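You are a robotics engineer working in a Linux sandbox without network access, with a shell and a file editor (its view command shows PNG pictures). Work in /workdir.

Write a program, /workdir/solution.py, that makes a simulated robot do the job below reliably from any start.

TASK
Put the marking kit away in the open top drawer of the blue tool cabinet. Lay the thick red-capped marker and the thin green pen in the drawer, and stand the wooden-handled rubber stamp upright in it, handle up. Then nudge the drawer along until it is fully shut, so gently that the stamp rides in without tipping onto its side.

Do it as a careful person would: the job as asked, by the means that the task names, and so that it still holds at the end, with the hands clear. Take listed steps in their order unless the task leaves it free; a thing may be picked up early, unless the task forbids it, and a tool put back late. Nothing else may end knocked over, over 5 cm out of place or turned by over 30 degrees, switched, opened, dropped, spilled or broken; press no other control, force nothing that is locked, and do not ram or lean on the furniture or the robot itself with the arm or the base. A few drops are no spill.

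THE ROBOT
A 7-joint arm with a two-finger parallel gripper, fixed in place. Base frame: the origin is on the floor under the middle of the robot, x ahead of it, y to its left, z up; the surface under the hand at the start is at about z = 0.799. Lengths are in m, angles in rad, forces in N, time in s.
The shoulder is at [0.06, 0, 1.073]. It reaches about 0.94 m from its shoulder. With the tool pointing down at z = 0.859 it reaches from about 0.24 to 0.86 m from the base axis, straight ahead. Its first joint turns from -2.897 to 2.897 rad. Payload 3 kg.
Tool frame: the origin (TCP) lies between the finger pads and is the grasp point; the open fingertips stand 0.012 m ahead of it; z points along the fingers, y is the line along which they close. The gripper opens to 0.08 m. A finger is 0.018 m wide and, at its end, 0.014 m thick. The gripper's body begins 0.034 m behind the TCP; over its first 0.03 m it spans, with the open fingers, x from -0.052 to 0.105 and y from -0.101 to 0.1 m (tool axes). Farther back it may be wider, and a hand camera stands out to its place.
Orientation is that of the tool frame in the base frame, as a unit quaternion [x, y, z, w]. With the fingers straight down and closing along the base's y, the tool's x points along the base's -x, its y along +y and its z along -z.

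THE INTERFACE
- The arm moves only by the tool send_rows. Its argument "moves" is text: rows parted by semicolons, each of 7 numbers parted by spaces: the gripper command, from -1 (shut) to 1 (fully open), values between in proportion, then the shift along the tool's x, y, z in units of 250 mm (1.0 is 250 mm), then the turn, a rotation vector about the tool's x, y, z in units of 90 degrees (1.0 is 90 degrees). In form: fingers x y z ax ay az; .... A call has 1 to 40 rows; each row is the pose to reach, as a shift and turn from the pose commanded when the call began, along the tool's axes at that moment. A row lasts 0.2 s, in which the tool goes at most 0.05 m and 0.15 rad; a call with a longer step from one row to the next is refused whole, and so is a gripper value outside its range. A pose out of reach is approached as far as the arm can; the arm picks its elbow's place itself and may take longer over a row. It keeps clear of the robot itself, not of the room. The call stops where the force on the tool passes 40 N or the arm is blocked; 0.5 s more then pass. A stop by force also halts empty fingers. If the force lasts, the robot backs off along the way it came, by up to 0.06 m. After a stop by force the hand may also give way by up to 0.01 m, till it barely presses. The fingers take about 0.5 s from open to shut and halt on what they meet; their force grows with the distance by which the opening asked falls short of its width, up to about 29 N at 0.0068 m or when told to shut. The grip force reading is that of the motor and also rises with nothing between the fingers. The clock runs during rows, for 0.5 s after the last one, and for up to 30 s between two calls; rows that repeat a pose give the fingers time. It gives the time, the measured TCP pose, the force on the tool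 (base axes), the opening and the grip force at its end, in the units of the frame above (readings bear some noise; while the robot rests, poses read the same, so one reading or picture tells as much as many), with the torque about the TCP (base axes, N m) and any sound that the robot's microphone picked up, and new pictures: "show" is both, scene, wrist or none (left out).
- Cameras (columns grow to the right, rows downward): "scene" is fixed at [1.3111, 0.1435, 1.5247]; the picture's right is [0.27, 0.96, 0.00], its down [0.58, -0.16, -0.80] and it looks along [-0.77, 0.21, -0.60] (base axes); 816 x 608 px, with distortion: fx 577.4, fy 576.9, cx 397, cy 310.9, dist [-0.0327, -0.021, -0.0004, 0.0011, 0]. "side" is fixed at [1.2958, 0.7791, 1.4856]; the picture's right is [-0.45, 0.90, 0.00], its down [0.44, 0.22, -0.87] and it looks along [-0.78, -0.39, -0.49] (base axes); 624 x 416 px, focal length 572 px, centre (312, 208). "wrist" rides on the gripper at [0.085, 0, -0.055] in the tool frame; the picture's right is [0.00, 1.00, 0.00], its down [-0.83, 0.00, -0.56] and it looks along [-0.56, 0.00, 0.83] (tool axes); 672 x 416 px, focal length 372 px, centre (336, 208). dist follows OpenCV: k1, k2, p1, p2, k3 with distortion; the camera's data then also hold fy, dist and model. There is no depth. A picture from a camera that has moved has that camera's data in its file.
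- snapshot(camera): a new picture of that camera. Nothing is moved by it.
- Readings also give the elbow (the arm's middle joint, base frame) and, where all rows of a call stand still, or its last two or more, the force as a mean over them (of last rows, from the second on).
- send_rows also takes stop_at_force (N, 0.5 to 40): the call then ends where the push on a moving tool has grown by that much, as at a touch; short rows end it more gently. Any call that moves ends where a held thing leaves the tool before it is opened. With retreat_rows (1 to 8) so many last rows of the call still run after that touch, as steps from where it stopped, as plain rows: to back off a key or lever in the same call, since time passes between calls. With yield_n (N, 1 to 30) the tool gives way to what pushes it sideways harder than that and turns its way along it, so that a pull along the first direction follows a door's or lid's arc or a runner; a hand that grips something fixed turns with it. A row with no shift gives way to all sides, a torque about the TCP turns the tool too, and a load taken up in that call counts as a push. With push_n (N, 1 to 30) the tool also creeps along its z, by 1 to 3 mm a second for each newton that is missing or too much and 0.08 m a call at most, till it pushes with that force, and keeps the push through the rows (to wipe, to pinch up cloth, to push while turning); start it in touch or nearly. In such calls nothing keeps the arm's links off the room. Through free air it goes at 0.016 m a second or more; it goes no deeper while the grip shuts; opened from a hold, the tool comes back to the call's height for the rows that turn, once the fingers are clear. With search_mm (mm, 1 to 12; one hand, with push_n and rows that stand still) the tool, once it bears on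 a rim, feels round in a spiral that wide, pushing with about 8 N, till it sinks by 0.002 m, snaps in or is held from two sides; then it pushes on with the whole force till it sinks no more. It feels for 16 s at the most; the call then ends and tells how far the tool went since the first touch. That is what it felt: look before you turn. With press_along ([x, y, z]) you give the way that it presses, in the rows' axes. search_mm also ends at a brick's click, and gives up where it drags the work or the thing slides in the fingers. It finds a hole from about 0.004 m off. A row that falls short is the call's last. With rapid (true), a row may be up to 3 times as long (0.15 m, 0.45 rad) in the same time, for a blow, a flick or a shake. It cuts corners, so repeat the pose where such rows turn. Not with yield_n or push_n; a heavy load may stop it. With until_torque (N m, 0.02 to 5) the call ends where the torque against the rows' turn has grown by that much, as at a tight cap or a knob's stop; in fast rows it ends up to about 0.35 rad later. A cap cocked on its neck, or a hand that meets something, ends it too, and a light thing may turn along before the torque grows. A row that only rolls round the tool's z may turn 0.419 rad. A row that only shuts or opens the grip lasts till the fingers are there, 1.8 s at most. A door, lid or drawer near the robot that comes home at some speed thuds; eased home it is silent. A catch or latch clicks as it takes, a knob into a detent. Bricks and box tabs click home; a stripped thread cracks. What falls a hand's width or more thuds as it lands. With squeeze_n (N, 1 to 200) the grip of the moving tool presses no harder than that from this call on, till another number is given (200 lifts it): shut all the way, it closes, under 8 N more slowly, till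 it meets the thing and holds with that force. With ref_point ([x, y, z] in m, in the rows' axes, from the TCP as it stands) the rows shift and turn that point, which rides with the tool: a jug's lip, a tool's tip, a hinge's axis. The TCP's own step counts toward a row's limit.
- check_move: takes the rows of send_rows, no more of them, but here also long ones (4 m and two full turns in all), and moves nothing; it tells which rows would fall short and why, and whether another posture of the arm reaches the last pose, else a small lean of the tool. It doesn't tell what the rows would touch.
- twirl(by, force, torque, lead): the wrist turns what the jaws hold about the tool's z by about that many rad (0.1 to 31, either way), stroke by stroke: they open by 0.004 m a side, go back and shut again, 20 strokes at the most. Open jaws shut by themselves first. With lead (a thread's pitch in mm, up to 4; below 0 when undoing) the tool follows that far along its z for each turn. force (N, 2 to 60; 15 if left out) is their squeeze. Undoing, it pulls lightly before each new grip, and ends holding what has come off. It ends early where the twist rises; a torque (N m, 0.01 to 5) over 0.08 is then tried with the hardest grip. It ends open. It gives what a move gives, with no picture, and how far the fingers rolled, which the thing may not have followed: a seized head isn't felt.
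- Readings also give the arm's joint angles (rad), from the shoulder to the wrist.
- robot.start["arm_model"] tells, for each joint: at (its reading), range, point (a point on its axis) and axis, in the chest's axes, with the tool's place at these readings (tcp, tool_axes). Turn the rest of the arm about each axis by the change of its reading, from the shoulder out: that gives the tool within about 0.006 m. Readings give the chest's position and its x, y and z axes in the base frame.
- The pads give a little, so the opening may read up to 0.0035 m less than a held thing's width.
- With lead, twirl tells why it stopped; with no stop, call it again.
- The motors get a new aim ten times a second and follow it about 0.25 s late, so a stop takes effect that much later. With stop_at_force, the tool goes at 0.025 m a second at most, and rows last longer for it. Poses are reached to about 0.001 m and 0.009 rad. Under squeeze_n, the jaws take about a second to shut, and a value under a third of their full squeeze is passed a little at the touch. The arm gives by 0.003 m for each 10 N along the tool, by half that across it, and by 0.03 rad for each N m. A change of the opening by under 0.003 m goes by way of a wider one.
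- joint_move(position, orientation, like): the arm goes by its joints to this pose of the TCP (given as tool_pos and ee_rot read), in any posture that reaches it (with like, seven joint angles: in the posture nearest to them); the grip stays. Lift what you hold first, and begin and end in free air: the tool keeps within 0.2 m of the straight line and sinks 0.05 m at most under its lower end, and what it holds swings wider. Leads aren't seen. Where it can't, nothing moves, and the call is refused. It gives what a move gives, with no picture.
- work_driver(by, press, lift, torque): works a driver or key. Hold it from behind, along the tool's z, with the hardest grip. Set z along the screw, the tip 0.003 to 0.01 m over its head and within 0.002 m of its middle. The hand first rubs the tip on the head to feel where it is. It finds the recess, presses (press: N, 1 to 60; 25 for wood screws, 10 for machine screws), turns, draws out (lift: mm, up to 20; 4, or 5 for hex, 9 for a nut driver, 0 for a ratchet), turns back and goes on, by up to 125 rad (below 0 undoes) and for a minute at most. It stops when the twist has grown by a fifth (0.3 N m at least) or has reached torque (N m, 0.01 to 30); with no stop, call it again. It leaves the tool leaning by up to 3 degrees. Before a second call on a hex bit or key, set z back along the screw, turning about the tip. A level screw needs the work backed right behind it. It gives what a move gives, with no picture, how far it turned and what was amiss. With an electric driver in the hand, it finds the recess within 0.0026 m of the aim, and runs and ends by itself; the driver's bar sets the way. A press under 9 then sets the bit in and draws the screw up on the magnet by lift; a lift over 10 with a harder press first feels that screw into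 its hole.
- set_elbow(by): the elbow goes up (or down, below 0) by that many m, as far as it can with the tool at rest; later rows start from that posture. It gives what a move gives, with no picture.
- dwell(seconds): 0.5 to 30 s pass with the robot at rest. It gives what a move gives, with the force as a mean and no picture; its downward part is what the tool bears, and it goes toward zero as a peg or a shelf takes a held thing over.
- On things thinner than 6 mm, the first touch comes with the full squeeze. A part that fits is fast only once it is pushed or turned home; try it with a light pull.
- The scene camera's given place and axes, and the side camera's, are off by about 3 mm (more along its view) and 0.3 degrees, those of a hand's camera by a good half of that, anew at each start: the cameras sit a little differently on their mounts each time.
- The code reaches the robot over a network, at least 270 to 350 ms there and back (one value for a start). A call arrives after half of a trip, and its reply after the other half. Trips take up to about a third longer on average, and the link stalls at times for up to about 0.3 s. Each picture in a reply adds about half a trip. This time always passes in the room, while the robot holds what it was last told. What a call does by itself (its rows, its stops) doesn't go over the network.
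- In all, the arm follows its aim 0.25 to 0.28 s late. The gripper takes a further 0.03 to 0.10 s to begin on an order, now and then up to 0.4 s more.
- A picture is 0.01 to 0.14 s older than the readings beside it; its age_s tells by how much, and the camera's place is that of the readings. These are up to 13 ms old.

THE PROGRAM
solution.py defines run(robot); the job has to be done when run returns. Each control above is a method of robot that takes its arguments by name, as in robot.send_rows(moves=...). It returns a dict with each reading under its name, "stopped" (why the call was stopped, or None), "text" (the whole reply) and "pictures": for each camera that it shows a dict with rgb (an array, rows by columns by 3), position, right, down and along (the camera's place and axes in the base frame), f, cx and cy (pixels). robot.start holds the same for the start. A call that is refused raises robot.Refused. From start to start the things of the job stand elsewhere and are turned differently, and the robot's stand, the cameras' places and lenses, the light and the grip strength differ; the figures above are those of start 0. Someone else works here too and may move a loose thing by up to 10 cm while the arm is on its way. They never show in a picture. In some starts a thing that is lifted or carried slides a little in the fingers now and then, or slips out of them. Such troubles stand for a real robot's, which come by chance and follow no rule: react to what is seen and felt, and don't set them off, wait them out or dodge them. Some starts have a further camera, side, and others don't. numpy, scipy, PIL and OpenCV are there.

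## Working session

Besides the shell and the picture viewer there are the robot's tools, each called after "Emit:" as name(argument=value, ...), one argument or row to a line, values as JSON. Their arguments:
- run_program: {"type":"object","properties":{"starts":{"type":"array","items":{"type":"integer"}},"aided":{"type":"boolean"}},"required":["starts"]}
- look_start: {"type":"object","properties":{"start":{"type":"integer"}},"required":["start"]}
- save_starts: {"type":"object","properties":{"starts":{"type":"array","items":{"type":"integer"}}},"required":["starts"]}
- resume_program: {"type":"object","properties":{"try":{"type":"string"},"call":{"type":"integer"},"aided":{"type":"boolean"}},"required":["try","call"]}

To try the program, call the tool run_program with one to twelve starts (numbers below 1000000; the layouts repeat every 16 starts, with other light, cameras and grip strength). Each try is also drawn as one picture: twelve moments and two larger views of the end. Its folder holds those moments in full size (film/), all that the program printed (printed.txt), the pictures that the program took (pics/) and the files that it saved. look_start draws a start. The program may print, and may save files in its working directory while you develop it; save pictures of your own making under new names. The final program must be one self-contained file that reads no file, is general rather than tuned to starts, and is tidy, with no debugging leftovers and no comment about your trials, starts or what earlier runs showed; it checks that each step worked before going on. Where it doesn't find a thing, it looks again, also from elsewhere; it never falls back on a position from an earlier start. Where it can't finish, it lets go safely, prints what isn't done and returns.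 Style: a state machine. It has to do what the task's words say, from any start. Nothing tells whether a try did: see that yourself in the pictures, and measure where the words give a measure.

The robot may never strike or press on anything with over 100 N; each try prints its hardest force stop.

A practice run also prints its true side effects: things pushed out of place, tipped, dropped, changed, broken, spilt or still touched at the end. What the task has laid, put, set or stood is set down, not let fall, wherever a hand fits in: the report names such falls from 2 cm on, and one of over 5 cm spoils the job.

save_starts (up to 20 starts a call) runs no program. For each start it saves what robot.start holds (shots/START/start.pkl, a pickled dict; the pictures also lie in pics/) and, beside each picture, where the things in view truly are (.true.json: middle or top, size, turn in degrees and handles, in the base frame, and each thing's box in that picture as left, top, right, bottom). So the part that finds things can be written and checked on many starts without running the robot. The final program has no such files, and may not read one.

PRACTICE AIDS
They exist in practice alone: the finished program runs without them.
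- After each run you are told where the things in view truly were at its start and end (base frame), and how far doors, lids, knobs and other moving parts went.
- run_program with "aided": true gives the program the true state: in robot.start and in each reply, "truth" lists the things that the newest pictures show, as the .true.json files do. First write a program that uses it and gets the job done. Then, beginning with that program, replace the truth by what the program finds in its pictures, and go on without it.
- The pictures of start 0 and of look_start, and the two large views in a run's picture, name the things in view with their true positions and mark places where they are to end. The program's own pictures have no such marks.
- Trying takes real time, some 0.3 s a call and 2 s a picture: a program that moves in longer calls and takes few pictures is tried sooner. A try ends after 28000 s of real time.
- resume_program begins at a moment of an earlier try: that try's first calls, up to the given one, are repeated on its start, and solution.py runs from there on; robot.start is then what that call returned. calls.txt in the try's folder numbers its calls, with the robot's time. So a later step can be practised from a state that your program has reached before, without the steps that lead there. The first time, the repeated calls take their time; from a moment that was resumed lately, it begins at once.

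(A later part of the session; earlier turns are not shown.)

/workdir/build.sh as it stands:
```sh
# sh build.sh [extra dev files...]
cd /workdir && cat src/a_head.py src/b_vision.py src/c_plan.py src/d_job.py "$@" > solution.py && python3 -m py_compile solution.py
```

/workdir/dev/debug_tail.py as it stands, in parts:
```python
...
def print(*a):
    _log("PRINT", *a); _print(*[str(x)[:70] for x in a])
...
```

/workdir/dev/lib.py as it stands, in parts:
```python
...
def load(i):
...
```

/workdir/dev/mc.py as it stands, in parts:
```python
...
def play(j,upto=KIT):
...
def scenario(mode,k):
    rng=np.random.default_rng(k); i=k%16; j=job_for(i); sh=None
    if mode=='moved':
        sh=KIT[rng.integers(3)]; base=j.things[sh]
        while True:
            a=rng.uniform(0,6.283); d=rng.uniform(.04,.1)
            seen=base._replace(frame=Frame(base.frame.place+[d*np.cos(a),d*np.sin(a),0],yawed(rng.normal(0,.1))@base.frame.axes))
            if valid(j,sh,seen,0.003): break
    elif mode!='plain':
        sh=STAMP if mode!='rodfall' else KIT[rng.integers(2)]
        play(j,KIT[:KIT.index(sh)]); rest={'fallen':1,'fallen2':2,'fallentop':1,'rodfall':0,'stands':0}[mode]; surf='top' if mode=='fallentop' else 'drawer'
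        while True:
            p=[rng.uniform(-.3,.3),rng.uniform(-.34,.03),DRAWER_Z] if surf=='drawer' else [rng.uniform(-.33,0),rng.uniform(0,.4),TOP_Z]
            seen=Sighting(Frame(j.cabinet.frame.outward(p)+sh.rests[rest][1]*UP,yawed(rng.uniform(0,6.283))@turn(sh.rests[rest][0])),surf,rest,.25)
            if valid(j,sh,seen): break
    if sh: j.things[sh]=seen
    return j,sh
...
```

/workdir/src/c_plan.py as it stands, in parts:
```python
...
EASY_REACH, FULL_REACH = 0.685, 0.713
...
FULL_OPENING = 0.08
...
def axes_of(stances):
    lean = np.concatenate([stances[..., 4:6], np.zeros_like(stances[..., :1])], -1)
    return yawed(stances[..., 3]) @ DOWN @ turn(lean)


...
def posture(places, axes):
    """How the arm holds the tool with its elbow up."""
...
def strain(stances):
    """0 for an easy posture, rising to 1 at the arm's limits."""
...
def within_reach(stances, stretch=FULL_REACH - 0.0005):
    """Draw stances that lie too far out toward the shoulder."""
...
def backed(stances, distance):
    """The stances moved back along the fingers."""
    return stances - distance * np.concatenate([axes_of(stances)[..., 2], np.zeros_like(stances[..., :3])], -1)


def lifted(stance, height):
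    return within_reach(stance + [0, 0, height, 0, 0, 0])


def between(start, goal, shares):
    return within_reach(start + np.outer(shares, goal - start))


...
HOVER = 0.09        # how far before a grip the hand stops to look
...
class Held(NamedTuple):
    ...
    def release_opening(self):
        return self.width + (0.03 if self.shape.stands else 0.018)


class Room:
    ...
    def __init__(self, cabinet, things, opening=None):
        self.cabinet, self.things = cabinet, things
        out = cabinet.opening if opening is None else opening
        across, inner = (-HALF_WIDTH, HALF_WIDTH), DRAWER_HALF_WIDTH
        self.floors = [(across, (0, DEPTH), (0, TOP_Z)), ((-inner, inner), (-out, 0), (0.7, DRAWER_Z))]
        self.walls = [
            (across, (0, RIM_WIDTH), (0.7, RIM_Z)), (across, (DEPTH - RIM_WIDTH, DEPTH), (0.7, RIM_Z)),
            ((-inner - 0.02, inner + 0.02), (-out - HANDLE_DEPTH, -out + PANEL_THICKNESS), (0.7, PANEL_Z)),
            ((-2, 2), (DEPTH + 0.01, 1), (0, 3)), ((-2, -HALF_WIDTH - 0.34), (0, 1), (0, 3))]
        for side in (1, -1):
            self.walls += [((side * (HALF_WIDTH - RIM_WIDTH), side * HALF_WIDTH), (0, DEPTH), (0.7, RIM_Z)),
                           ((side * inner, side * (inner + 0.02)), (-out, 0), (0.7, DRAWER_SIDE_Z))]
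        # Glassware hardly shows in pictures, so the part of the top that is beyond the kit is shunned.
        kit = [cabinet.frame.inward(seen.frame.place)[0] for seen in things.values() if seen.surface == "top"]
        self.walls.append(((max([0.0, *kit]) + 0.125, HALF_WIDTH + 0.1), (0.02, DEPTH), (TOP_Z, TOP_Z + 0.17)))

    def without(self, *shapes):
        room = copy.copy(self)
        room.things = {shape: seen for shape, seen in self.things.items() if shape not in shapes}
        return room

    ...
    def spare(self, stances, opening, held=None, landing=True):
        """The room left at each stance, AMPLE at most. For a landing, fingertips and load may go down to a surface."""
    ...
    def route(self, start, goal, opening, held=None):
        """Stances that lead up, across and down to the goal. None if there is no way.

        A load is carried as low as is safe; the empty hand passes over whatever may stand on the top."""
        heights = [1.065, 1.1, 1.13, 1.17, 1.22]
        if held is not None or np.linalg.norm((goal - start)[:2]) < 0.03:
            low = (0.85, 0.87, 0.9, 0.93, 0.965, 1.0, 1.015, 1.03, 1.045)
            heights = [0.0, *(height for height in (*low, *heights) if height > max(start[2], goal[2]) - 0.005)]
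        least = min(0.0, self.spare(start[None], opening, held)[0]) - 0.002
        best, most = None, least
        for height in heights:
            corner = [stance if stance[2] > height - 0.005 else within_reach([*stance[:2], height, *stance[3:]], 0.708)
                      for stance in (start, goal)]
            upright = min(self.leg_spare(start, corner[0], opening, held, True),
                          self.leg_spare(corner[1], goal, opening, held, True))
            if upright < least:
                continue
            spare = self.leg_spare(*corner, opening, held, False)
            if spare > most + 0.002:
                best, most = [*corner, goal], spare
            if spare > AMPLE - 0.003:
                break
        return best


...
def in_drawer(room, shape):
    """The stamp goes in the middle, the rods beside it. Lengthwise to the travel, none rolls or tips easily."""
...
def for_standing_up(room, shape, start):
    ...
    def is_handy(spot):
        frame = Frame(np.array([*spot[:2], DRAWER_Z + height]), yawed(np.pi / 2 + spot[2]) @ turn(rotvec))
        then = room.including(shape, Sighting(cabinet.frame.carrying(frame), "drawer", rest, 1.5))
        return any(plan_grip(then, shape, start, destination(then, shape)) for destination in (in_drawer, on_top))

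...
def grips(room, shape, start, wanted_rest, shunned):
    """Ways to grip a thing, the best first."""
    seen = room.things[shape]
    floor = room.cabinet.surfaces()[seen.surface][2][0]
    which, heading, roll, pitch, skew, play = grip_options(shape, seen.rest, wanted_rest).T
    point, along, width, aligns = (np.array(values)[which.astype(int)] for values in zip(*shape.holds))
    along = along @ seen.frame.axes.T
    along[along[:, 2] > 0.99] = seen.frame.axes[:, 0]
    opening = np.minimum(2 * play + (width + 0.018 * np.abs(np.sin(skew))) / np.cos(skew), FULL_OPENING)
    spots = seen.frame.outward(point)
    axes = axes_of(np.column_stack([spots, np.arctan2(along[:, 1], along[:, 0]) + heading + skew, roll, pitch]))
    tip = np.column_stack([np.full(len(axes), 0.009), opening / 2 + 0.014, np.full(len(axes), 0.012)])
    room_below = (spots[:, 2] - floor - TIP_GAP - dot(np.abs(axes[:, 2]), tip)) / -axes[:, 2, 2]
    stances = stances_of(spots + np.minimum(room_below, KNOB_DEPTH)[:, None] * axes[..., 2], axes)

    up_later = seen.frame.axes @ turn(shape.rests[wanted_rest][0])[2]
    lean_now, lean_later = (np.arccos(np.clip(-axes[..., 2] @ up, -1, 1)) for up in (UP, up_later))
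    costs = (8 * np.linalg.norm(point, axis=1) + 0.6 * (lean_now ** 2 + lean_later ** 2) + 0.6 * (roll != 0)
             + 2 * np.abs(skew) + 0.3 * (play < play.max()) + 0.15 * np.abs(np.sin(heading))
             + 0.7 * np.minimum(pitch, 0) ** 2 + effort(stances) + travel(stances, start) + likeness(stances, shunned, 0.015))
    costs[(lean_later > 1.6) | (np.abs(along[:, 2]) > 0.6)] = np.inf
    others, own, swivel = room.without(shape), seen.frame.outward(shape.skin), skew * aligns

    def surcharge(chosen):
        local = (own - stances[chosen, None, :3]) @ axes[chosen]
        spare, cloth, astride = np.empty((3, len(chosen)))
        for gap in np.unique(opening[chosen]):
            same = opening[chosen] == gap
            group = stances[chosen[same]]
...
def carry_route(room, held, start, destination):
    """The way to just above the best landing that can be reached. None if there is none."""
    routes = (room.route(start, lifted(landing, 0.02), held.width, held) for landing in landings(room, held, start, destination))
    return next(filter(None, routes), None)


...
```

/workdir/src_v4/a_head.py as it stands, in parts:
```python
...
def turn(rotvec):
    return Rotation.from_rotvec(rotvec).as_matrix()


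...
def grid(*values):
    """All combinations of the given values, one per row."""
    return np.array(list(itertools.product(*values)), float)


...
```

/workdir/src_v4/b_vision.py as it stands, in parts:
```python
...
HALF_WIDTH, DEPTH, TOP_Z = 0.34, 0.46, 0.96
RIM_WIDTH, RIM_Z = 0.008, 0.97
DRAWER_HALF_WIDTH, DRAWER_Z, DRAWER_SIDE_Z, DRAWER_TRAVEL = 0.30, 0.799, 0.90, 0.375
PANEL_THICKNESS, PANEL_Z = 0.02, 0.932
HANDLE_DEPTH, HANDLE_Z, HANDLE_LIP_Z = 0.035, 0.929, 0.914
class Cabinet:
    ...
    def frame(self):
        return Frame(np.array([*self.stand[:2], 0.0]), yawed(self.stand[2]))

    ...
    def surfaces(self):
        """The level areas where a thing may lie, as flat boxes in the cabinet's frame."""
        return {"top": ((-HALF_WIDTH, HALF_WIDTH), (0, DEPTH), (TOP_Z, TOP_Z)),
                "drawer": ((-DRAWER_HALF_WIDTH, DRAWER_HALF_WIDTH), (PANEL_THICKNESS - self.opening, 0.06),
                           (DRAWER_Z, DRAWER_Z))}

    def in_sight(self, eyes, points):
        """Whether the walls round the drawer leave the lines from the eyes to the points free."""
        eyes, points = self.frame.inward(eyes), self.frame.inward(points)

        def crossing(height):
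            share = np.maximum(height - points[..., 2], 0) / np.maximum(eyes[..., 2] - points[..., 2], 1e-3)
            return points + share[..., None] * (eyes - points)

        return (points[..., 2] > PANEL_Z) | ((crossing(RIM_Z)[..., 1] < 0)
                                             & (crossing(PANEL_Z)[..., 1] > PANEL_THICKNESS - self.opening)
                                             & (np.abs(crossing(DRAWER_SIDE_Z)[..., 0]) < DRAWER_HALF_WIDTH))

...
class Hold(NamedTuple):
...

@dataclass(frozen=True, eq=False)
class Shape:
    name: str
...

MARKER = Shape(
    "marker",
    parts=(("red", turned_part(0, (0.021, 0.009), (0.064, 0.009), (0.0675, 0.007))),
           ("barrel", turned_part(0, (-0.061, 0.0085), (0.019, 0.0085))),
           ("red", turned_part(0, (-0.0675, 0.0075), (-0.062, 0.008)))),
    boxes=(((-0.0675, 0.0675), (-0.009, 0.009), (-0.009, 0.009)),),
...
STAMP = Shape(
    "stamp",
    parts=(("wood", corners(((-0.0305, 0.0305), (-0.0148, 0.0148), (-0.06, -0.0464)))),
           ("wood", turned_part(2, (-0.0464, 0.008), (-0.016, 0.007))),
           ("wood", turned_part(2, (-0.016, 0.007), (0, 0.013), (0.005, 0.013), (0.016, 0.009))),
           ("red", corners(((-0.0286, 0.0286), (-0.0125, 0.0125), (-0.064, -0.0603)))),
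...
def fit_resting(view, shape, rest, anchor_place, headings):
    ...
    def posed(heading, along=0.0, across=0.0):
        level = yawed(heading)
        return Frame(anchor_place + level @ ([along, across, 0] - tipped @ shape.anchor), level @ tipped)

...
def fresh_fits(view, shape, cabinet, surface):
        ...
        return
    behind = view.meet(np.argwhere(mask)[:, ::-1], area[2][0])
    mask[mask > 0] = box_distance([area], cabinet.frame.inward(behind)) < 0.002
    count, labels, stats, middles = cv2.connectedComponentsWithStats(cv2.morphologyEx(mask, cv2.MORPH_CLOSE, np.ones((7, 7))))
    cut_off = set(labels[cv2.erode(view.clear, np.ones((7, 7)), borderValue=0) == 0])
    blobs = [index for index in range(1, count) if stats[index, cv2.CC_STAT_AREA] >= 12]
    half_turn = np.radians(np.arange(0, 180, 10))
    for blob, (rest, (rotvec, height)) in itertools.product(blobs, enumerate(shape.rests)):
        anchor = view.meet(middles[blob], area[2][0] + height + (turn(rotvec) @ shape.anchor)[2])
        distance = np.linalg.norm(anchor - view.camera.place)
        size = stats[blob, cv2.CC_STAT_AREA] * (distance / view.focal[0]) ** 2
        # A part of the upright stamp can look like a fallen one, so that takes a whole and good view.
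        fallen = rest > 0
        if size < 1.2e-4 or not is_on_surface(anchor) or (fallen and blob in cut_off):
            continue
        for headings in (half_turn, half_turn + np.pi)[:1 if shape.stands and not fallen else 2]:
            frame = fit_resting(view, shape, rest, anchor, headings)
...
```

View /workdir/dev/o.jpg

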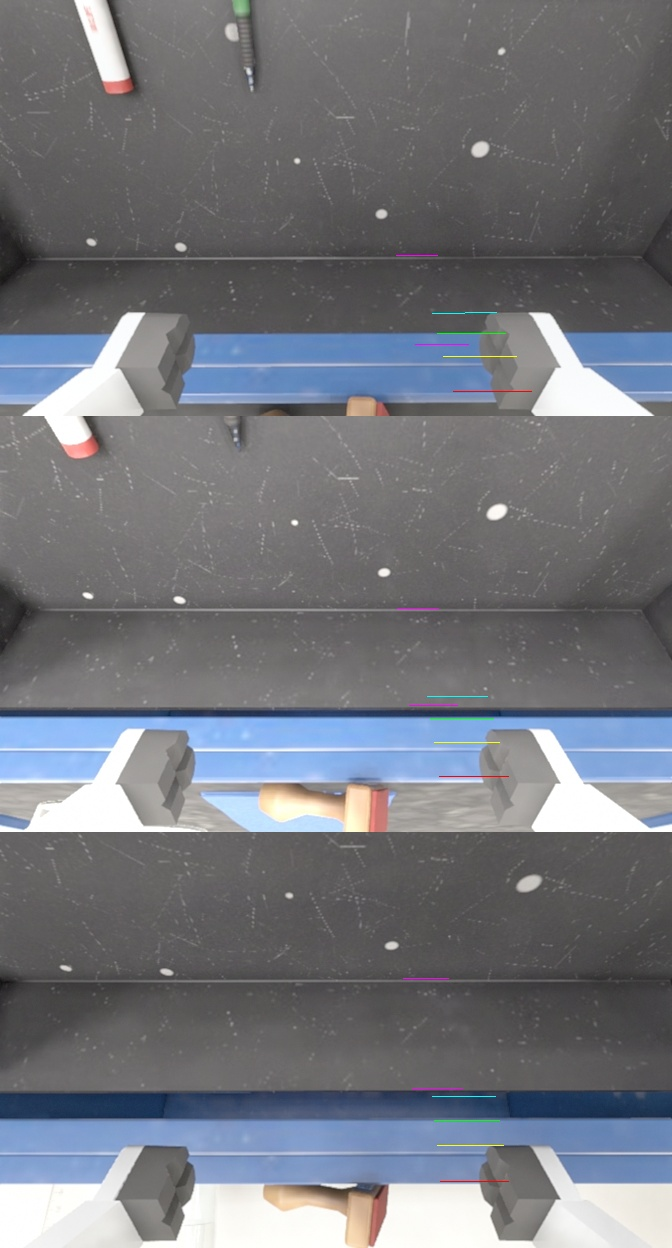

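```bash
cd /workdir && cat dev/mc_fallen2.txt dev/mc_fallentop.txt; pkill -f "for m in"; pkill -f dev/mc.py; python3 - <<'E'
p='src/b_vision.py'; s=open(p).read()
s=s.replace('''RIM_WIDTH, RIM_Z = 0.008, 0.97
DRAWER_HALF_WIDTH, DRAWER_Z, DRAWER_SIDE_Z, DRAWER_TRAVEL = 0.30, 0.799, 0.90, 0.375
''','''RIM_WIDTH, RIM_Z, LINTEL_Z = 0.008, 0.97, 0.934
DRAWER_HALF_WIDTH, DRAWER_LENGTH, DRAWER_Z, DRAWER_SIDE_Z, DRAWER_TRAVEL = 0.30, 0.42, 0.799, 0.90, 0.375
''')
s=s.replace('''(PANEL_THICKNESS - self.opening, 0.06),
                           (DRAWER_Z, DRAWER_Z))}''','''
                           (PANEL_THICKNESS - self.opening, DRAWER_LENGTH - self.opening), (DRAWER_Z, DRAWER_Z))}''').replace("DRAWER_HALF_WIDTH), \n","DRAWER_HALF_WIDTH),\n")
s=s.replace('''((crossing(RIM_Z)[..., 1] < 0)
''','''((crossing(RIM_Z)[..., 1] < 0) & (crossing(LINTEL_Z)[..., 1] < 0)
''')
open(p,'w').write(s)
p='src/c_plan.py'; s=open(p).read()
old=s[s.index("        self.floors = ["):s.index("        # Glassware")]
new='''        self.floors = [(across, (0, DEPTH), (LINTEL_Z, TOP_Z)), ((-inner, inner), (-out, DEPTH), (0.7, DRAWER_Z))]
        self.walls = [
            (across, (0, RIM_WIDTH), (LINTEL_Z, RIM_Z)), (across, (DEPTH - RIM_WIDTH, DEPTH), (LINTEL_Z, RIM_Z)),
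            (across, (0, DEPTH), (LINTEL_Z, LINTEL_Z)), (across, (DRAWER_LENGTH - out, DEPTH), (0, LINTEL_Z)),
            ((-inner - 0.02, inner + 0.02), (-out - HANDLE_DEPTH, -out + PANEL_THICKNESS), (0.7, PANEL_Z)),
            ((-2, 2), (DEPTH + 0.01, 1), (0, 3)), ((-2, -HALF_WIDTH - 0.34), (0, 1), (0, 3))]
        for side in (1, -1):
            self.walls += [((side * (HALF_WIDTH - RIM_WIDTH), side * HALF_WIDTH), (0, DEPTH), (LINTEL_Z, RIM_Z)),
                           ((side * inner, side * HALF_WIDTH), (0, DEPTH), (0, LINTEL_Z)),
                           ((side * inner, side * (inner + 0.02)), (-out, 0), (0.7, DRAWER_SIDE_Z))]
'''
s=s.replace(old,new)
open(p,'w').write(s)
p='dev/mc.py'; s=open(p).read()
s=s.replace("rest={'fallen':1,","rest={'under':1,'fallen':1,")
s=s.replace("p=[rng.uniform(-.3,.3),rng.uniform(-.34,.03),DRAWER_Z] if","p=[rng.uniform(-.22,.1),rng.uniform(-.07,.05),DRAWER_Z] if mode=='under' else [rng.uniform(-.3,.3),rng.uniform(-.34,.05),DRAWER_Z] if")
open(p,'w').write(s)
E
grep -n "surfaces(self)" -A6 src/b_vision.py; (OMP_NUM_THREADS=1 timeout 550 python3 dev/mc.py under 0 16 v > dev/mc_a.txt &  OMP_NUM_THREADS=1 timeout 550 python3 dev/mc.py under 16 16 v > dev/mc_b.txt; wait); cat dev/mc_a.txt dev/mc_b.txt | cut -c1-200
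```

```text
2 stamp [-0.14 -0.23] dir -67 r0.32 p>t0(8,8 @[-0.13  0.17] h1.01) s>d2(8,8 @[ 0.08 -0.17] h0.85) s>d0(-30,83 @[-0.09 -0.23] h0.93) FAIL pen 115s
3 stamp [-0.25 -0.25] dir -72 r0.37 FAIL stamp 3s
4 stamp [ 0.27 -0.15] dir 36 r0.75 FAIL stamp 2s
5 stamp [-0.13 -0.32] dir -177 r0.37 FAIL stamp 4s
7 stamp [-0.16 -0.23] dir 44 r0.39 FAIL stamp 126s
10 stamp [ 0.27 -0.26] dir -62 r0.87 FAIL stamp 0s
13 stamp [ 0.22 -0.02] dir 22 r0.85 FAIL stamp 2s
14 stamp [ 0.2  -0.21] dir -107 r0.79 p>t0(17,17 @[-0.22  0.14] h1.10) s>d2(-8,-8 @[ 0.08 -0.17] h0.93) s>d0(-30,83 @[-0.15 -0.26] h1.00) FAIL pen 150s
207:    def surfaces(self):
208-        """The level areas where a thing may lie, as flat boxes in the cabinet's frame."""
209-        return {"top": ((-HALF_WIDTH, HALF_WIDTH), (0, DEPTH), (TOP_Z, TOP_Z)),
210-                "drawer": ((-DRAWER_HALF_WIDTH, DRAWER_HALF_WIDTH),
211-                           (PANEL_THICKNESS - self.opening, DRAWER_LENGTH - self.opening), (DRAWER_Z, DRAWER_Z))}
212-
213-    def in_sight(self, eyes, points):
0 stamp [-0.02 -0.04] dir -75 r0.62 s>d0(-30,63 @[ 0.  -0.2] h0.90) 7s
1 stamp [ 0.04 -0.02] dir -162 r0.69 m>t0(0,0 @[-0.1   0.14] h1.13) s>d1(-25,-25 @[ 0.   -0.17] h0.85) s>d0(-10,83 @[-0.09 -0.17] h0.90) FAIL marker 18s
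2 stamp [-0.08  0.01] dir 62 r0.56 FAIL stamp 26s
3 stamp [-0.19 -0.04] dir -162 r0.58 FAIL stamp 23s
4 stamp [-0.19  0.  ] dir 91 r0.44 m>t0(0,0 @[-0.1   0.14] h1.13) p>t0(8,8 @[-0.28  0.14] h1.01) s>d1(42,42 @[ 0.   -0.17] h0.85) s>d0(-15,78 @[-0.06 -0.17] h0.90) m>d0(-8,-8 @[ 0.15 -0.17] h1.13) p>d
5 stamp [0.04 0.03] dir 141 r0.76 s>d1(-25,-25 @[ 0.   -0.17] h0.85) s>d0(-10,83 @[-0.06 -0.17] h0.90) 7s
6 stamp [-0.05 -0.03] dir 43 r0.61 s>d1(25,25 @[ 0.   -0.17] h1.01) s>d0(40,-53 @[ 0.   -0.17] h0.90) 6s
7 stamp [-0.07 -0.03] dir 100 r0.58 s>d1(-17,-17 @[ 0.   -0.17] h0.85) s>d0(-10,83 @[-0.21 -0.17] h0.90) 4s
8 stamp [0.03 0.03] dir 51 r0.63 m>t0(0,0 @[-0.1   0.14] h1.13) p>t0(8,8 @[-0.28  0.2 ] h1.01) s>d1(-25,-25 @[ 0.   -0.17] h0.84) s>d0(-10,83 @[-0.06 -0.17] h0.90) m>d0(-8,-8 @[ 0.15 -0.17] h1.13) p>d
9 stamp [ 0.06 -0.04] dir 127 r0.60 s>d1(0,0 @[-0.   -0.17] h0.84) s>d0(40,-52 @[ 0.   -0.17] h0.90) 5s
10 stamp [ 0.09 -0.05] dir -152 r0.74 s>d1(-17,-17 @[-0.   -0.17] h0.84) s>d0(-10,83 @[-0.21 -0.17] h0.90) 15s
11 stamp [-0.18 -0.01] dir 172 r0.61 FAIL stamp 20s
12 stamp [-0.16 -0.03] dir 38 r0.51 s>d1(25,25 @[ 0.   -0.17] h1.01) s>d0(-15,78 @[-0.09 -0.17] h0.90) 5s
13 stamp [-0.02 -0.07] dir -32 r0.61 s>d0(45,-47 @[-0.03 -0.17] h1.01) 9s
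14 stamp [ 0.05 -0.03] dir 163 r0.75 s>d1(-8,-8 @[ 0.   -0.17] h1.01) s>d0(-10,83 @[-0.21 -0.17] h0.90) 3s
15 stamp [0.   0.03] dir 34 r0.77 FAIL stamp 25s
under 11 of 16
16 stamp [-0.04 -0.02] dir -56 r0.62 s>d1(-25,-25 @[ 0.   -0.17] h0.84) s>d0(40,-53 @[ 0.   -0.17] h0.90) 19s
17 stamp [ 0.05 -0.05] dir -159 r0.68 s>d1(-17,-17 @[-0.   -0.17] h0.85) s>d0(-10,83 @[-0.09 -0.11] h1.00) 8s
18 stamp [-0.01 -0.  ] dir 81 r0.59 FAIL stamp 27s
19 stamp [-0.2  -0.03] dir 169 r0.58 s>d1(-8,-8 @[ 0.   -0.17] h1.01) s>d0(-10,83 @[-0.09 -0.11] h1.00) 4s
20 stamp [-0.13 -0.01] dir -1 r0.47 m>t0(0,0 @[-0.1   0.14] h1.13) p>t0(8,8 @[-0.28  0.14] h1.01) s>d1(-25,-25 @[ 0.   -0.17] h0.85) s>d0(-15,78 @[-0.06 -0.17] h0.90) m>d0(-8,-8 @[ 0.15 -0.17] h1.13) 
21 stamp [-0.08 -0.06] dir -60 r0.63 s>d0(-25,68 @[ 0.  -0.2] h0.84) 1s
22 stamp [-0.1  -0.05] dir -58 r0.57 s>d0(-25,66 @[ 0.   -0.23] h0.84) 4s
23 stamp [0.   0.01] dir 46 r0.66 s>d1(-25,-25 @[ 0.   -0.17] h0.84) s>d0(-10,83 @[-0.21 -0.17] h0.90) 6s
24 stamp [-0.11 -0.02] dir 117 r0.49 s>d1(0,0 @[ 0.   -0.17] h0.96) s>d1(8,8 @[ 0.   -0.17] h0.84) s>d0(-15,78 @[-0.18 -0.17] h0.96) 16s
25 stamp [-0.17 -0.07] dir -12 r0.45 s>d1(33,33 @[ 0.   -0.17] h0.84) s>d0(40,-53 @[ 0.   -0.17] h0.90) 41s
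26 stamp [-0.06 -0.04] dir -66 r0.60 s>d0(-25,68 @[-0.06 -0.23] h0.84) 3s
27 stamp [ 0.   -0.03] dir -1 r0.67 s>d1(-17,-17 @[ 0.   -0.17] h0.90) s>d0(-20,73 @[-0.06 -0.17] h1.04) 7s
28 stamp [-0.21 -0.06] dir 74 r0.45 s>d1(25,25 @[ 0.   -0.17] h0.85) s>d0(-15,78 @[-0.09 -0.17] h0.90) 4s
29 stamp [-0.2  -0.01] dir -173 r0.51 m>t0(0,0 @[-0.1   0.14] h1.13) s>d1(-25,-25 @[ 0.   -0.17] h0.85) s>d0(-10,83 @[-0.09 -0.17] h0.90) FAIL marker 23s
30 stamp [-0.03 -0.04] dir 142 r0.68 s>d1(0,0 @[ 0.   -0.17] h0.84) s>d0(-10,83 @[-0.21 -0.17] h0.90) 4s
31 stamp [ 0.07 -0.06] dir 152 r0.72 s>d1(0,0 @[ 0.   -0.17] h0.85) s>d0(40,-53 @[ 0.   -0.17] h0.90) 5s
under 14 of 16
```

```bash
cd /workdir && cat > dev/t_mc1.py <<'E'
import sys; sys.argv=['x']; sys.path.insert(0,'/workdir/dev')
from mc import *
j,sh=scenario('under',1); ok,tr=play(j); print(tr)
st=j.arm.stance; print(st, strain(st[None]), j.room.spare(st[None],.08))
room=j.room
n=0
for g in grips(room,MARKER,st,0,()):
    r=room.route(st,backed(g.stance,HOVER),FULL_OPENING)
    c=carry_route(room.without(MARKER),g.held,lifted(g.stance,.025),in_drawer(room,MARKER))
    print(g.stance, r is not None, c is not None); n+=1
    if n>3: break
goal=backed(g.stance,HOVER)
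for h in (1.065,1.13,1.22):
    corner=[within_reach([*s[:2],h,*s[3:]],.708) for s in (st,goal)]
    print(h,strain(between(st,corner[0],np.linspace(0,1,6))),strain(between(*corner,np.linspace(0,1,12))))
    P=posture(between(st,corner[0],np.linspace(0,1,6))[:,:3],axes_of(between(st,corner[0],np.linspace(0,1,6)))); print(P.stretch,P.twist,P.bend,P.last_joint)
E
OMP_NUM_THREADS=1 python3 dev/t_mc1.py
```

```text
['m>t0(0,0 @[-0.1   0.14] h1.13)', 's>d1(-25,-25 @[ 0.   -0.17] h0.85)', 's>d0(-10,83 @[-0.09 -0.17] h0.90)', 'FAIL marker']
[ 0.27 -0.5   0.93 -1.57  0.    1.45] [1.25] [0.02]
[ 0.57 -0.45  0.97 -0.   -0.    0.  ] False True
[ 0.58 -0.45  0.97 -0.   -0.    0.15] False True
[ 0.57 -0.45  0.97 -0.   -0.   -0.15] False True
[ 0.59 -0.45  0.97 -0.   -0.    0.  ] False True
1.065 [1.25 1.3  1.38 1.47 1.59 1.71] [1.71 1.62 1.37 1.08 0.9  0.59 0.19 0.   0.   0.   0.   0.  ]
[0.71 0.71 0.71 0.71 0.71 0.71] [0.46 0.47 0.49 0.51 0.54 0.59] [2.57 2.59 2.61 2.64 2.68 2.71] [0.43 0.44 0.46 0.49 0.52 0.58]
1.13 [1.25 1.33 1.46 1.63 1.82 1.95] [1.95 1.91 1.68 1.39 1.06 0.98 0.93 0.53 0.1  0.   0.   0.  ]
[0.71 0.71 0.71 0.71 0.71 0.71] [0.46 0.48 0.51 0.56 0.64 0.92] [2.57 2.6  2.64 2.69 2.74 2.79] [0.43 0.45 0.48 0.54 0.64 0.93]
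1.22 [1.25 1.35 1.54 1.8  2.02 2.06] [2.06 2.14 2.13 1.86 1.53 1.16 1.   1.   0.99 0.98 0.8  0.59]
[0.71 0.71 0.7  0.7  0.71 0.7 ] [0.46 0.48 0.53 0.63 0.95 1.62] [2.57 2.6  2.66 2.74 2.81 2.82] [0.43 0.45 0.51 0.63 0.96 1.64]
```

```bash
cd /workdir && python3 - <<'E'
import sys; sys.argv=['x']; sys.path.insert(0,'/workdir/dev')
from mc import *
s,T=load(0)
for j in s['arm_model']['joints'] if 'joints' in s['arm_model'] else s['arm_model']: print(j)
P=posture(np.array(s['tool_pos']),Rotation.from_quat(s['ee_rot']).as_matrix()); print(P.bend,s['joint angles'])
E
grep -h -A1 "^GRIP.*stamp>\(drawer\|top\)0" runs/01[0-3]*/debug.txt | grep "grip \[" | grep "0.05[0-9] \|0.04[0-9] " ; for f in runs/01[0-3]*/debug.txt; do grep "   send" $f | python3 -c "
import sys,re
m=9
for l in sys.stdin:
    a=re.findall(r'\[([^\]]*)\]',l)
    q=[float(x) for x in a[2].split(',')]; m=min(m,q[5])
if m<1.1: print('$f',m)"; done
```

```text
at
range
point
axis
slides
tcp
tool_axes
1.3511931600021962 [0.665, -0.375, 0.028, 2.166, 0.01, 1.351, 0.688]
   grip [ 0.316 -0.501  0.813 -1.56  -0.    -0.175] 0.054 [-0.    -0.     0.001]
   grip [ 0.505  0.179  0.814  3.241 -0.    -0.262] 0.054 [-0.    -0.     0.001]
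   grip [ 0.464  0.069  0.815 -0.024 -0.     0.785] 0.059 [ 0.    -0.     0.003]
   grip [ 0.269 -0.552  0.815 -1.51  -0.     0.698] 0.054 [ 0.    -0.     0.003]
   grip [ 0.207 -0.515  0.815 -1.445 -0.     0.785] 0.054 [0.    0.    0.003]
   grip [ 0.733  0.167  0.815  2.368 -0.    -0.524] 0.054 [-0.    -0.     0.003]
   grip [ 0.351  0.52   0.815  3.143 -0.     0.698] 0.054 [0.    0.    0.003]
   grip [ 0.613  0.12   0.815  2.377 -0.     0.698] 0.054 [0.    0.    0.003]
   grip [ 0.502  0.214  0.814  3.87  -0.    -0.349] 0.054 [-0.    -0.     0.002]
   grip [ 0.697  0.     0.814  2.922 -0.    -0.262] 0.054 [-0.    -0.     0.001]
   grip [ 0.582 -0.271  0.813  0.004 -0.    -0.175] 0.054 [-0.    -0.     0.001]
runs/010_start100/debug.txt 0.401
runs/010_start101/debug.txt 0.421
runs/010_start103/debug.txt 0.286
runs/010_start104/debug.txt 0.445
runs/010_start107/debug.txt 0.37
runs/010_start109/debug.txt 0.274
runs/012_start200/debug.txt 0.478
runs/012_start201/debug.txt 0.307
runs/012_start202/debug.txt 0.464
runs/012_start203/debug.txt 0.365
runs/012_start204/debug.txt 0.342
runs/012_start205/debug.txt 0.358
runs/012_start206/debug.txt 0.424
runs/012_start207/debug.txt 0.401
runs/012_start208/debug.txt 0.325
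runs/012_start209/debug.txt 0.358
runs/012_start210/debug.txt 0.41
runs/012_start211/debug.txt 0.546
runs/013_start212/debug.txt 0.374
runs/013_start213/debug.txt 0.506
runs/013_start214/debug.txt 0.428
runs/013_start215/debug.txt 0.339
runs/013_start216/debug.txt 0.475
runs/013_start217/debug.txt 0.33
runs/013_start218/debug.txt 0.372
runs/013_start219/debug.txt 0.365
runs/013_start220/debug.txt 0.311
runs/013_start221/debug.txt 0.351
runs/013_start222/debug.txt 0.291
runs/013_start223/debug.txt 0.428
```

```bash
cd /workdir && python3 - <<'E'
p='src/c_plan.py'; s=open(p).read()
s=s.replace('''            corner = [stance if stance[2] > height - 0.005 else within_reach([*stance[:2], height, *stance[3:]], 0.708)
                      for stance in (start, goal)]
''','''            corner = [stance if stance[2] > height - 0.005 else overhead(stance, height) for stance in (start, goal)]
''')
s=s.replace('''def between(start, goal, shares):''','''def overhead(stance, height):
    """The stance straight above, as far as the reach allows, and leaning no more than is easy."""
    return within_reach([*stance[:2], height, stance[3], *np.clip(stance[4:], -1, 1)], FULL_REACH - 0.005)


def between(start, goal, shares):''')
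open(p,'w').write(s)
E
(OMP_NUM_THREADS=1 timeout 550 python3 dev/mc.py under 0 16 v > dev/mc_a.txt &  OMP_NUM_THREADS=1 timeout 550 python3 dev/mc.py under 16 16 v > dev/mc_b.txt; wait); cat dev/mc_a.txt dev/mc_b.txt | cut -c1-170
```

```text
0 stamp [-0.02 -0.04] dir -75 r0.62 s>d0(-25,66 @[-0.03 -0.23] h0.90) 6s
1 stamp [ 0.04 -0.02] dir -162 r0.69 m>t0(0,0 @[-0.1   0.14] h1.13) s>d1(-25,-25 @[ 0.   -0.17] h0.85) s>d0(-10,83 @[-0.09 -0.17] h0.90) m>d0(0,0 @[ 0.15 -0.17] h1.13) 14
2 stamp [-0.08  0.01] dir 62 r0.56 FAIL stamp 27s
3 stamp [-0.19 -0.04] dir -162 r0.58 FAIL stamp 20s
4 stamp [-0.19  0.  ] dir 91 r0.44 m>t0(0,0 @[-0.1   0.14] h1.13) p>t0(8,8 @[-0.28  0.14] h1.01) s>d1(42,42 @[ 0.   -0.17] h0.85) s>d0(-15,78 @[-0.06 -0.17] h0.90) m>d0(0
5 stamp [0.04 0.03] dir 141 r0.76 s>d1(-25,-25 @[ 0.   -0.17] h0.85) s>d0(-10,83 @[-0.06 -0.17] h0.90) 7s
6 stamp [-0.05 -0.03] dir 43 r0.61 s>d1(25,25 @[ 0.   -0.17] h1.01) s>d0(40,-53 @[ 0.   -0.17] h0.90) 7s
7 stamp [-0.07 -0.03] dir 100 r0.58 s>d1(-17,-17 @[ 0.   -0.17] h0.85) s>d0(-10,83 @[-0.21 -0.17] h0.90) 5s
8 stamp [0.03 0.03] dir 51 r0.63 m>t0(0,0 @[-0.1   0.14] h1.13) p>t0(8,8 @[-0.28  0.2 ] h1.01) s>d1(-25,-25 @[ 0.   -0.17] h0.84) s>d0(-10,83 @[-0.06 -0.17] h0.90) m>d0(0
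9 stamp [ 0.06 -0.04] dir 127 r0.60 s>d1(0,0 @[-0.   -0.17] h0.84) s>d0(40,-52 @[ 0.   -0.17] h0.90) 5s
10 stamp [ 0.09 -0.05] dir -152 r0.74 s>d1(-17,-17 @[-0.   -0.17] h0.84) s>d0(-10,83 @[-0.21 -0.17] h0.90) 14s
11 stamp [-0.18 -0.01] dir 172 r0.61 FAIL stamp 19s
12 stamp [-0.16 -0.03] dir 38 r0.51 s>d1(25,25 @[ 0.   -0.17] h1.01) s>d0(-15,78 @[-0.09 -0.17] h0.90) 5s
13 stamp [-0.02 -0.07] dir -32 r0.61 s>d0(45,-47 @[-0.03 -0.17] h1.01) 9s
14 stamp [ 0.05 -0.03] dir 163 r0.75 s>d1(-8,-8 @[ 0.   -0.17] h1.01) s>d0(-10,83 @[-0.21 -0.17] h0.90) 3s
15 stamp [0.   0.03] dir 34 r0.77 FAIL stamp 23s
under 12 of 16
16 stamp [-0.04 -0.02] dir -56 r0.62 s>d1(-25,-25 @[ 0.   -0.17] h0.84) s>d0(40,-53 @[ 0.   -0.17] h0.90) 19s
17 stamp [ 0.05 -0.05] dir -159 r0.68 s>d1(-17,-17 @[-0.   -0.17] h0.85) s>d0(-10,83 @[-0.09 -0.11] h1.00) 9s
18 stamp [-0.01 -0.  ] dir 81 r0.59 FAIL stamp 28s
19 stamp [-0.2  -0.03] dir 169 r0.58 s>d1(-8,-8 @[ 0.   -0.17] h1.01) s>d0(-10,83 @[-0.09 -0.11] h1.00) 4s
20 stamp [-0.13 -0.01] dir -1 r0.47 m>t0(0,0 @[-0.1   0.14] h1.13) p>t0(8,8 @[-0.28  0.14] h1.01) s>d1(-25,-25 @[ 0.   -0.17] h0.85) s>d0(-15,78 @[-0.06 -0.17] h0.90) m>d
21 stamp [-0.08 -0.06] dir -60 r0.63 s>d0(-25,68 @[ 0.  -0.2] h0.84) 1s
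22 stamp [-0.1  -0.05] dir -58 r0.57 s>d0(-25,66 @[ 0.   -0.23] h0.84) 4s
23 stamp [0.   0.01] dir 46 r0.66 s>d1(-25,-25 @[ 0.   -0.17] h0.84) s>d0(-10,83 @[-0.21 -0.17] h0.90) 6s
24 stamp [-0.11 -0.02] dir 117 r0.49 s>d1(0,0 @[ 0.   -0.17] h0.96) s>d1(8,8 @[ 0.   -0.17] h0.84) s>d0(-15,78 @[-0.18 -0.17] h0.90) 17s
25 stamp [-0.17 -0.07] dir -12 r0.45 s>d1(33,33 @[ 0.   -0.17] h0.84) s>d0(40,-53 @[ 0.   -0.17] h0.90) 41s
26 stamp [-0.06 -0.04] dir -66 r0.60 s>d0(-25,68 @[-0.06 -0.23] h0.84) 2s
27 stamp [ 0.   -0.03] dir -1 r0.67 s>d1(-17,-17 @[ 0.   -0.17] h0.90) s>d0(-20,73 @[-0.06 -0.17] h0.93) 6s
28 stamp [-0.21 -0.06] dir 74 r0.45 s>d1(25,25 @[ 0.   -0.17] h0.85) s>d0(-15,78 @[-0.09 -0.17] h0.90) 5s
29 stamp [-0.2  -0.01] dir -173 r0.51 m>t0(0,0 @[-0.1   0.14] h1.13) s>d1(-25,-25 @[ 0.   -0.17] h0.85) s>d0(-10,83 @[-0.09 -0.17] h0.90) m>d0(0,0 @[ 0.15 -0.17] h1.10) 2
30 stamp [-0.03 -0.04] dir 142 r0.68 s>d1(0,0 @[ 0.   -0.17] h0.84) s>d0(-10,83 @[-0.21 -0.17] h0.90) 3s
31 stamp [ 0.07 -0.06] dir 152 r0.72 s>d1(0,0 @[ 0.   -0.17] h0.85) s>d0(40,-53 @[ 0.   -0.17] h0.90) 5s
under 15 of 16
```

```bash
cd /workdir && grep -n "rests\|holds" src/*.py dev/*.py | grep -v "^dev/t_" | cut -c1-190
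```

```text
src/b_vision.py:256:    rests: tuple        # (rotation vector, height of the origin) for each way of resting; the first is the wanted one
src/b_vision.py:257:    holds: tuple        # where it can be gripped; a thing is stood upright by the first
src/b_vision.py:272:    rests=(((0, 0, 0), 0.009),),
src/b_vision.py:273:    holds=tuple(Hold((x, 0, 0), (1, 0, 0), 0.017) for x in (0.003, -0.01, -0.022, -0.034, -0.046, 0.033, 0.045)))
src/b_vision.py:281:    rests=(((0, 0, 0), 0.005),),
src/b_vision.py:282:    holds=tuple(Hold((x, 0, 0), (1, 0, 0), 0.01) for x in (0, 0.01, 0.022, 0.034, 0.042, -0.012, -0.024, -0.036, -0.048)))
src/b_vision.py:293:    rests=(((0, 0, 0), 0.064), ((np.radians(93), 0, 0), 0.0135), ((0, np.radians(113), 0), 0.0135)),
src/b_vision.py:294:    holds=(Hold((0, 0, 0), (0, 0, 1), 0.026, aligns=False), Hold((0, 0, -0.025), (0, 0, 1), 0.016),
src/b_vision.py:341:    """Fit place and heading of a thing that rests in a known way, from a guess for its anchor."""
src/b_vision.py:342:    tipped = turn(shape.rests[rest][0])
src/b_vision.py:381:    for blob, (rest, (rotvec, height)) in itertools.product(blobs, enumerate(shape.rests)):
src/b_vision.py:400:    level = known.frame.axes @ turn(shape.rests[known.rest][0]).T
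src/c_plan.py:57:    """How the arm holds the tool with its elbow up."""
src/c_plan.py:321:    rotvec, height = shape.rests[rest]
src/c_plan.py:346:    roll = 7 * shape.holds[0].width
src/c_plan.py:347:    return grid(range(len(shape.holds)), [0, np.pi], [0, -roll, roll], np.radians(np.linspace(-25, 50, 10)),
src/c_plan.py:356:    point, along, width, aligns = (np.array(values)[which.astype(int)] for values in zip(*shape.holds))
src/c_plan.py:366:    up_later = seen.frame.axes @ turn(shape.rests[wanted_rest][0])[2]
src/c_plan.py:396:    return swing(tool_axes @ held.frame.axes @ turn(held.shape.rests[rest][0])[2], UP) @ tool_axes
src/c_plan.py:401:    resting = floor + held.shape.rests[rest][1] - axes[..., 2, :] @ held.frame.place
src/c_plan.py:413:    length = tool_axes @ held.frame.axes @ turn(held.shape.rests[rest][0])[0]
src/d_job.py:182:    def rests_in_drawer(self, shape):
src/d_job.py:186:        return shape in self.laid and self.rests_in_drawer(shape)
src/d_job.py:272:        if self.rests_in_drawer(shape):
src/d_job.py:308:        place = np.append(arm.tool.outward(held.frame.place)[:2], floor + held.shape.rests[rest][1])
src/d_job.py:358:        elif self.rests_in_drawer(todo[0]):
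dev/mc.py:12:    things={sh:Sighting(Frame(np.array([*T[N[sh.name]]['centre'][:2],TOP_Z+sh.rests[0][1]]),yawed(np.radians(T[N[sh.name]]['yaw']))),'top',0,0.25) for sh in KIT}
dev/mc.py:51:            seen=Sighting(Frame(j.cabinet.frame.outward(p)+sh.rests[rest][1]*UP,yawed(rng.uniform(0,6.283))@turn(sh.rests[rest][0])),surf,rest,.25)
```

```bash
cd /workdir && cp -r src src_v5 && python3 - <<'E'
def sub(s,a,b):
    assert a in s, a
    return s.replace(a,b)
p='src/b_vision.py'; s=open(p).read()
s=sub(s,'''@dataclass(frozen=True, eq=False)
class Shape:''','''class Rest(NamedTuple):
    """A way of resting on a level surface."""
    axes: np.ndarray
    height: float       # of the origin
    holds: tuple        # where the thing can then be gripped; a fallen one is stood up by the first


@dataclass(frozen=True, eq=False)
class Shape:''')
s=sub(s,'''    rests: tuple        # (rotation vector, height of the origin) for each way of resting; the first is the wanted one
    holds: tuple        # where it can be gripped; a thing is stood upright by the first
''','''    rests: tuple        # the first is the wanted one
''')
s=sub(s,'''    rests=(((0, 0, 0), 0.009),),
    holds=tuple(Hold((x, 0, 0), (1, 0, 0), 0.017) for x in (0.003, -0.01, -0.022, -0.034, -0.046, 0.033, 0.045)))
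''','''    rests=rod_rests(0.009, 0.017, (0.003, -0.01, -0.022, -0.034, -0.046, 0.033, 0.045)))
''')
s=sub(s,'''    rests=(((0, 0, 0), 0.005),),
    holds=tuple(Hold((x, 0, 0), (1, 0, 0), 0.01) for x in (0, 0.01, 0.022, 0.034, 0.042, -0.012, -0.024, -0.036, -0.048)))
STAMP''','''    rests=rod_rests(0.005, 0.01, (0, 0.01, 0.022, 0.034, 0.042, -0.012, -0.024, -0.036, -0.048)))
KNOB, STEM = Hold((0, 0, 0), (0, 0, 1), 0.026, aligns=False), Hold((0, 0, -0.025), (0, 0, 1), 0.016)
STAMP''')
s=sub(s,'''    rests=(((0, 0, 0), 0.064), ((np.radians(93), 0, 0), 0.0135), ((0, np.radians(113), 0), 0.0135)),
    holds=(Hold((0, 0, 0), (0, 0, 1), 0.026, aligns=False), Hold((0, 0, -0.025), (0, 0, 1), 0.016),
           *(Hold((x, 0, -0.055), (1, 0, 0), 0.018) for x in (0.023, -0.023))),
''','''    rests=(Rest(np.eye(3), 0.064, (KNOB._replace(along=(1, 0, 0)),)),
           Rest(turn(np.radians([93, 0, 0])), 0.0135, (KNOB, STEM, Hold((0, 0, -0.054), (0, 0, 1), 0.061),
                                                       *(Hold((x, 0, -0.055), (1, 0, 0), 0.018) for x in (0.023, -0.023)))),
           Rest(turn(np.radians([0, 113, 0])), 0.0135, (KNOB, STEM, Hold((-0.016, 0, -0.054), (0, 0, 1), 0.03)))),
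''')
s=sub(s,'''MARKER = Shape(''','''def rod_rests(height, width, places):
    return (Rest(np.eye(3), height, tuple(Hold((x, 0, 0), (1, 0, 0), width) for x in places)),)


MARKER = Shape(''')
s=sub(s,"tipped = turn(shape.rests[rest][0])","tipped = shape.rests[rest].axes")
s=sub(s,"(rest, (rotvec, height)) in","(rest, (tipped, height, _)) in")
s=sub(s,"(turn(rotvec) @ shape.anchor)[2]","(tipped @ shape.anchor)[2]")
s=sub(s,"turn(shape.rests[known.rest][0]).T","shape.rests[known.rest].axes.T")
open(p,'w').write(s)
p='src/c_plan.py'; s=open(p).read()
s=sub(s,"rotvec, height = shape.rests[rest]","tipped, height, _ = shape.rests[rest]")
s=sub(s,"@ turn(rotvec))","@ tipped)")
s=sub(s,'''    roll = 7 * shape.holds[0].width
    return grid(range(len(shape.holds)),''','''    holds = shape.rests[rest].holds
    roll = 7 * holds[0].width
    return grid(range(len(holds)),''')
s=sub(s,"zip(*shape.holds))","zip(*shape.rests[seen.rest].holds))")
s=sub(s,"    along[along[:, 2] > 0.99] = seen.frame.axes[:, 0]\n","")
s=sub(s,"turn(shape.rests[wanted_rest][0])[2]","shape.rests[wanted_rest].axes[2]")
s=sub(s,"costs[(lean_later > 1.6) | (np.abs(along[:, 2]) > 0.6)] = np.inf","costs[lean_later > 1.6] = np.inf")
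s=sub(s,"turn(held.shape.rests[rest][0])[2]","held.shape.rests[rest].axes[2]")
s=sub(s,"turn(held.shape.rests[rest][0])[0]","held.shape.rests[rest].axes[0]")
s=sub(s,"held.shape.rests[rest][1]","held.shape.rests[rest].height")
s=sub(s,"return self.width + (0.03 if self.shape.stands else 0.018)","return min(self.width + (0.03 if self.shape.stands else 0.018), FULL_OPENING)")
open(p,'w').write(s)
p='src/d_job.py'; s=open(p).read()
s=sub(s,"held.shape.rests[rest][1]","held.shape.rests[rest].height")
open(p,'w').write(s)
p='dev/mc.py'; s=open(p).read()
s=sub(s,"turn(sh.rests[rest][0])","sh.rests[rest][0]")
open(p,'w').write(s)
E
sh build.sh; (OMP_NUM_THREADS=1 timeout 570 python3 dev/mc.py under 0 32 > dev/mc_a.txt &  OMP_NUM_THREADS=1 timeout 570 python3 dev/mc.py fallen2 0 16 v > dev/mc_b.txt; wait); cat dev/mc_a.txt dev/mc_b.txt | cut -c1-170
```

```text
3 stamp [-0.19 -0.04] dir -162 r0.58 FAIL stamp 20s
11 stamp [-0.18 -0.01] dir 172 r0.61 FAIL stamp 21s
15 stamp [0.   0.03] dir 34 r0.77 FAIL stamp 26s
under 29 of 32
0 stamp [ 0.08 -0.23] dir 15 r0.61 s>d2(25,25 @[ 0.08 -0.17] h0.90) s>d0(-30,83 @[-0.09 -0.26] h0.96) 35s
1 stamp [0.01 0.03] dir 142 r0.69 FAIL stamp 6s
2 stamp [-0.14 -0.22] dir -67 r0.33 s>d2(17,17 @[ 0.08 -0.17] h0.90) s>d0(-30,83 @[ 0.03 -0.26] h0.93) 30s
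3 stamp [-0.25 -0.25] dir -72 r0.38 FAIL stamp 116s
4 stamp [ 0.27 -0.14] dir 36 r0.75 p>t0(8,8 @[-0.1   0.14] h1.01) s>d2(-8,-8 @[ 0.08 -0.17] h0.96) s>d0(-30,83 @[-0.09 -0.26] h0.96) p>d0(0,0 @[ 0.06 -0.17] h1.01) 108s
5 stamp [ 0.18 -0.02] dir -129 r0.79 s>d2(-25,-25 @[ 0.08 -0.17] h0.85) s>d0(-30,83 @[ 0.03 -0.26] h0.93) 26s
6 stamp [ 0.02 -0.21] dir 133 r0.53 s>d2(17,17 @[ 0.08 -0.17] h0.85) s>d0(-30,83 @[ 0.03 -0.26] h0.93) 30s
7 stamp [0.08 0.01] dir 9 r0.72 FAIL stamp 5s
8 stamp [ 0.17 -0.  ] dir 141 r0.73 FAIL stamp 5s
9 stamp [ 0.22 -0.23] dir -143 r0.62 s>d2(-8,-8 @[ 0.08 -0.17] h0.93) s>d0(-30,83 @[ 0.03 -0.26] h0.93) 31s
10 stamp [ 0.27 -0.26] dir -62 r0.87 FAIL stamp 1s
11 stamp [-0.22 -0.15] dir -98 r0.47 s>d2(33,33 @[ 0.08 -0.17] h0.87) s>d0(-30,83 @[ 0.03 -0.26] h0.93) 28s
12 stamp [-0.15  0.03] dir 113 r0.55 FAIL stamp 5s
13 stamp [ 0.22 -0.01] dir 22 r0.85 FAIL stamp 2s
14 stamp [ 0.2 -0.2] dir -107 r0.79 s>d2(-8,-8 @[ 0.08 -0.17] h0.90) s>d0(-30,83 @[ 0.03 -0.26] h0.93) 29s
15 stamp [ 0.12 -0.02] dir 124 r0.78 s>d2(-17,-17 @[ 0.08 -0.17] h0.93) s>d0(-30,83 @[ 0.03 -0.26] h0.93) 19s
fallen2 9 of 16
```

```bash
cd /workdir && grep -l "sees stamp True \(drawer\|top\) 2" runs/*/debug.txt; cat dev/tail_block.py | head -30; for f in runs/00[7-9]*/debug.txt runs/01[0-3]*/debug.txt; do python3 - "$f" <<'E'
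import sys,re,numpy as np
L=open(sys.argv[1]).read().split('\n'); out=[]; cab=None; pend=None
for l in L:
    if l.startswith('   cabinet'): cab=[float(x) for x in re.search(r'\[([^\]]*)\]',l).group(1).split()]
    if l.startswith('CARRY'): what=l.split()[-1].split('>')[0]
    if l.startswith('PRINT') and ('left the tool' in l or 'no longer' in l or 'DEV' in l): pend=what
    if pend and l.startswith(f'   sees {pend} True'):
        p=[float(x) for x in re.search(r'\[([^\]]*)\]',l).group(1).split()]; c,s=np.cos(cab[2]),np.sin(cab[2]); d=np.array(p[:2])-cab[:2]
        out.append(f"{pend}:{l.split()[3]}{l.split()[4]}({c*d[0]+s*d[1]:.2f},{-s*d[0]+c*d[1]:.2f})"); pend=None
if out: print(sys.argv[1][5:-10],' '.join(out))
E
done
```

```text
runs/007_start22/debug.txt
runs/007_start25/debug.txt
runs/012_start202/debug.txt


def run(robot):
    arm = Arm(robot)
    s = arm.stance
    def rows(goal, n=22):
        sh = np.arange(1, n + 1) / n
        st = between(s, goal, sh ** 2 * (3 - 2 * sh)); tool = arm.tool
        turns = Rotation.from_matrix(tool.axes.T @ axes_of(st)).as_rotvec()
        r = np.column_stack([np.ones(n), tool.inward(st[:, :3]) / .25, turns / (np.pi / 2)])
        return ";".join(" ".join(f"{v:.5f}" for v in row) for row in r)
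    g = np.array([0.165, 0.647, 1.318, 1.571, 0, -0.175])
    print(robot.check_move(moves=rows(g))["text"][:300])
    for k in range(2):
        r = robot.send_rows(moves=rows(g)); print(r["stopped"], r["tool_pos"], r["joint angles"], r["elbow"])
        arm.reading = r; s = arm.stance
007_start16 marker:drawer0(0.15,-0.14)
007_start17 marker:top0(-0.14,0.06) marker:drawer0(0.15,-0.17)
007_start18 pen:drawer0(0.05,-0.14)
007_start22 pen:top0(-0.27,0.26) pen:top0(-0.24,0.14) stamp:drawer0(-0.06,-0.27) stamp:drawer0(0.22,-0.20)
007_start25 pen:top0(-0.07,0.03) stamp:drawer0(0.08,-0.26)
007_start26 marker:drawer0(0.15,-0.18) pen:top0(-0.26,0.08) pen:drawer0(-0.17,-0.10)
007_start27 marker:drawer0(0.10,-0.17)
010_start100 stamp:drawer0(-0.03,-0.17) stamp:drawer0(0.19,-0.13)
010_start101 marker:drawer0(-0.15,-0.06) pen:top0(-0.23,0.17) pen:drawer0(0.11,-0.12) stamp:drawer0(-0.12,-0.26) stamp:drawer0(-0.03,-0.20)
010_start103 stamp:drawer1(-0.19,-0.20)
010_start104 stamp:drawer1(0.00,-0.21)
010_start107 stamp:drawer1(-0.11,-0.19)
010_start109 stamp:top1(-0.16,0.40) stamp:drawer1(-0.14,-0.17)
012_start202 pen:drawer0(-0.14,-0.14) stamp:top2(-0.16,0.22)
012_start207 stamp:top0(-0.24,0.22) stamp:top1(-0.12,0.08) stamp:drawer1(-0.17,-0.19)
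013_start212 pen:drawer0(0.04,-0.15)
013_start213 stamp:top1(-0.14,0.16)
013_start216 stamp:top0(-0.17,0.40) stamp:top1(-0.01,0.03) stamp:drawer1(-0.01,-0.01)
013_start219 stamp:drawer1(0.09,-0.14)
013_start220 pen:drawer0(-0.17,-0.10) stamp:drawer1(0.28,-0.12) stamp:drawer0(-0.07,-0.16)
```

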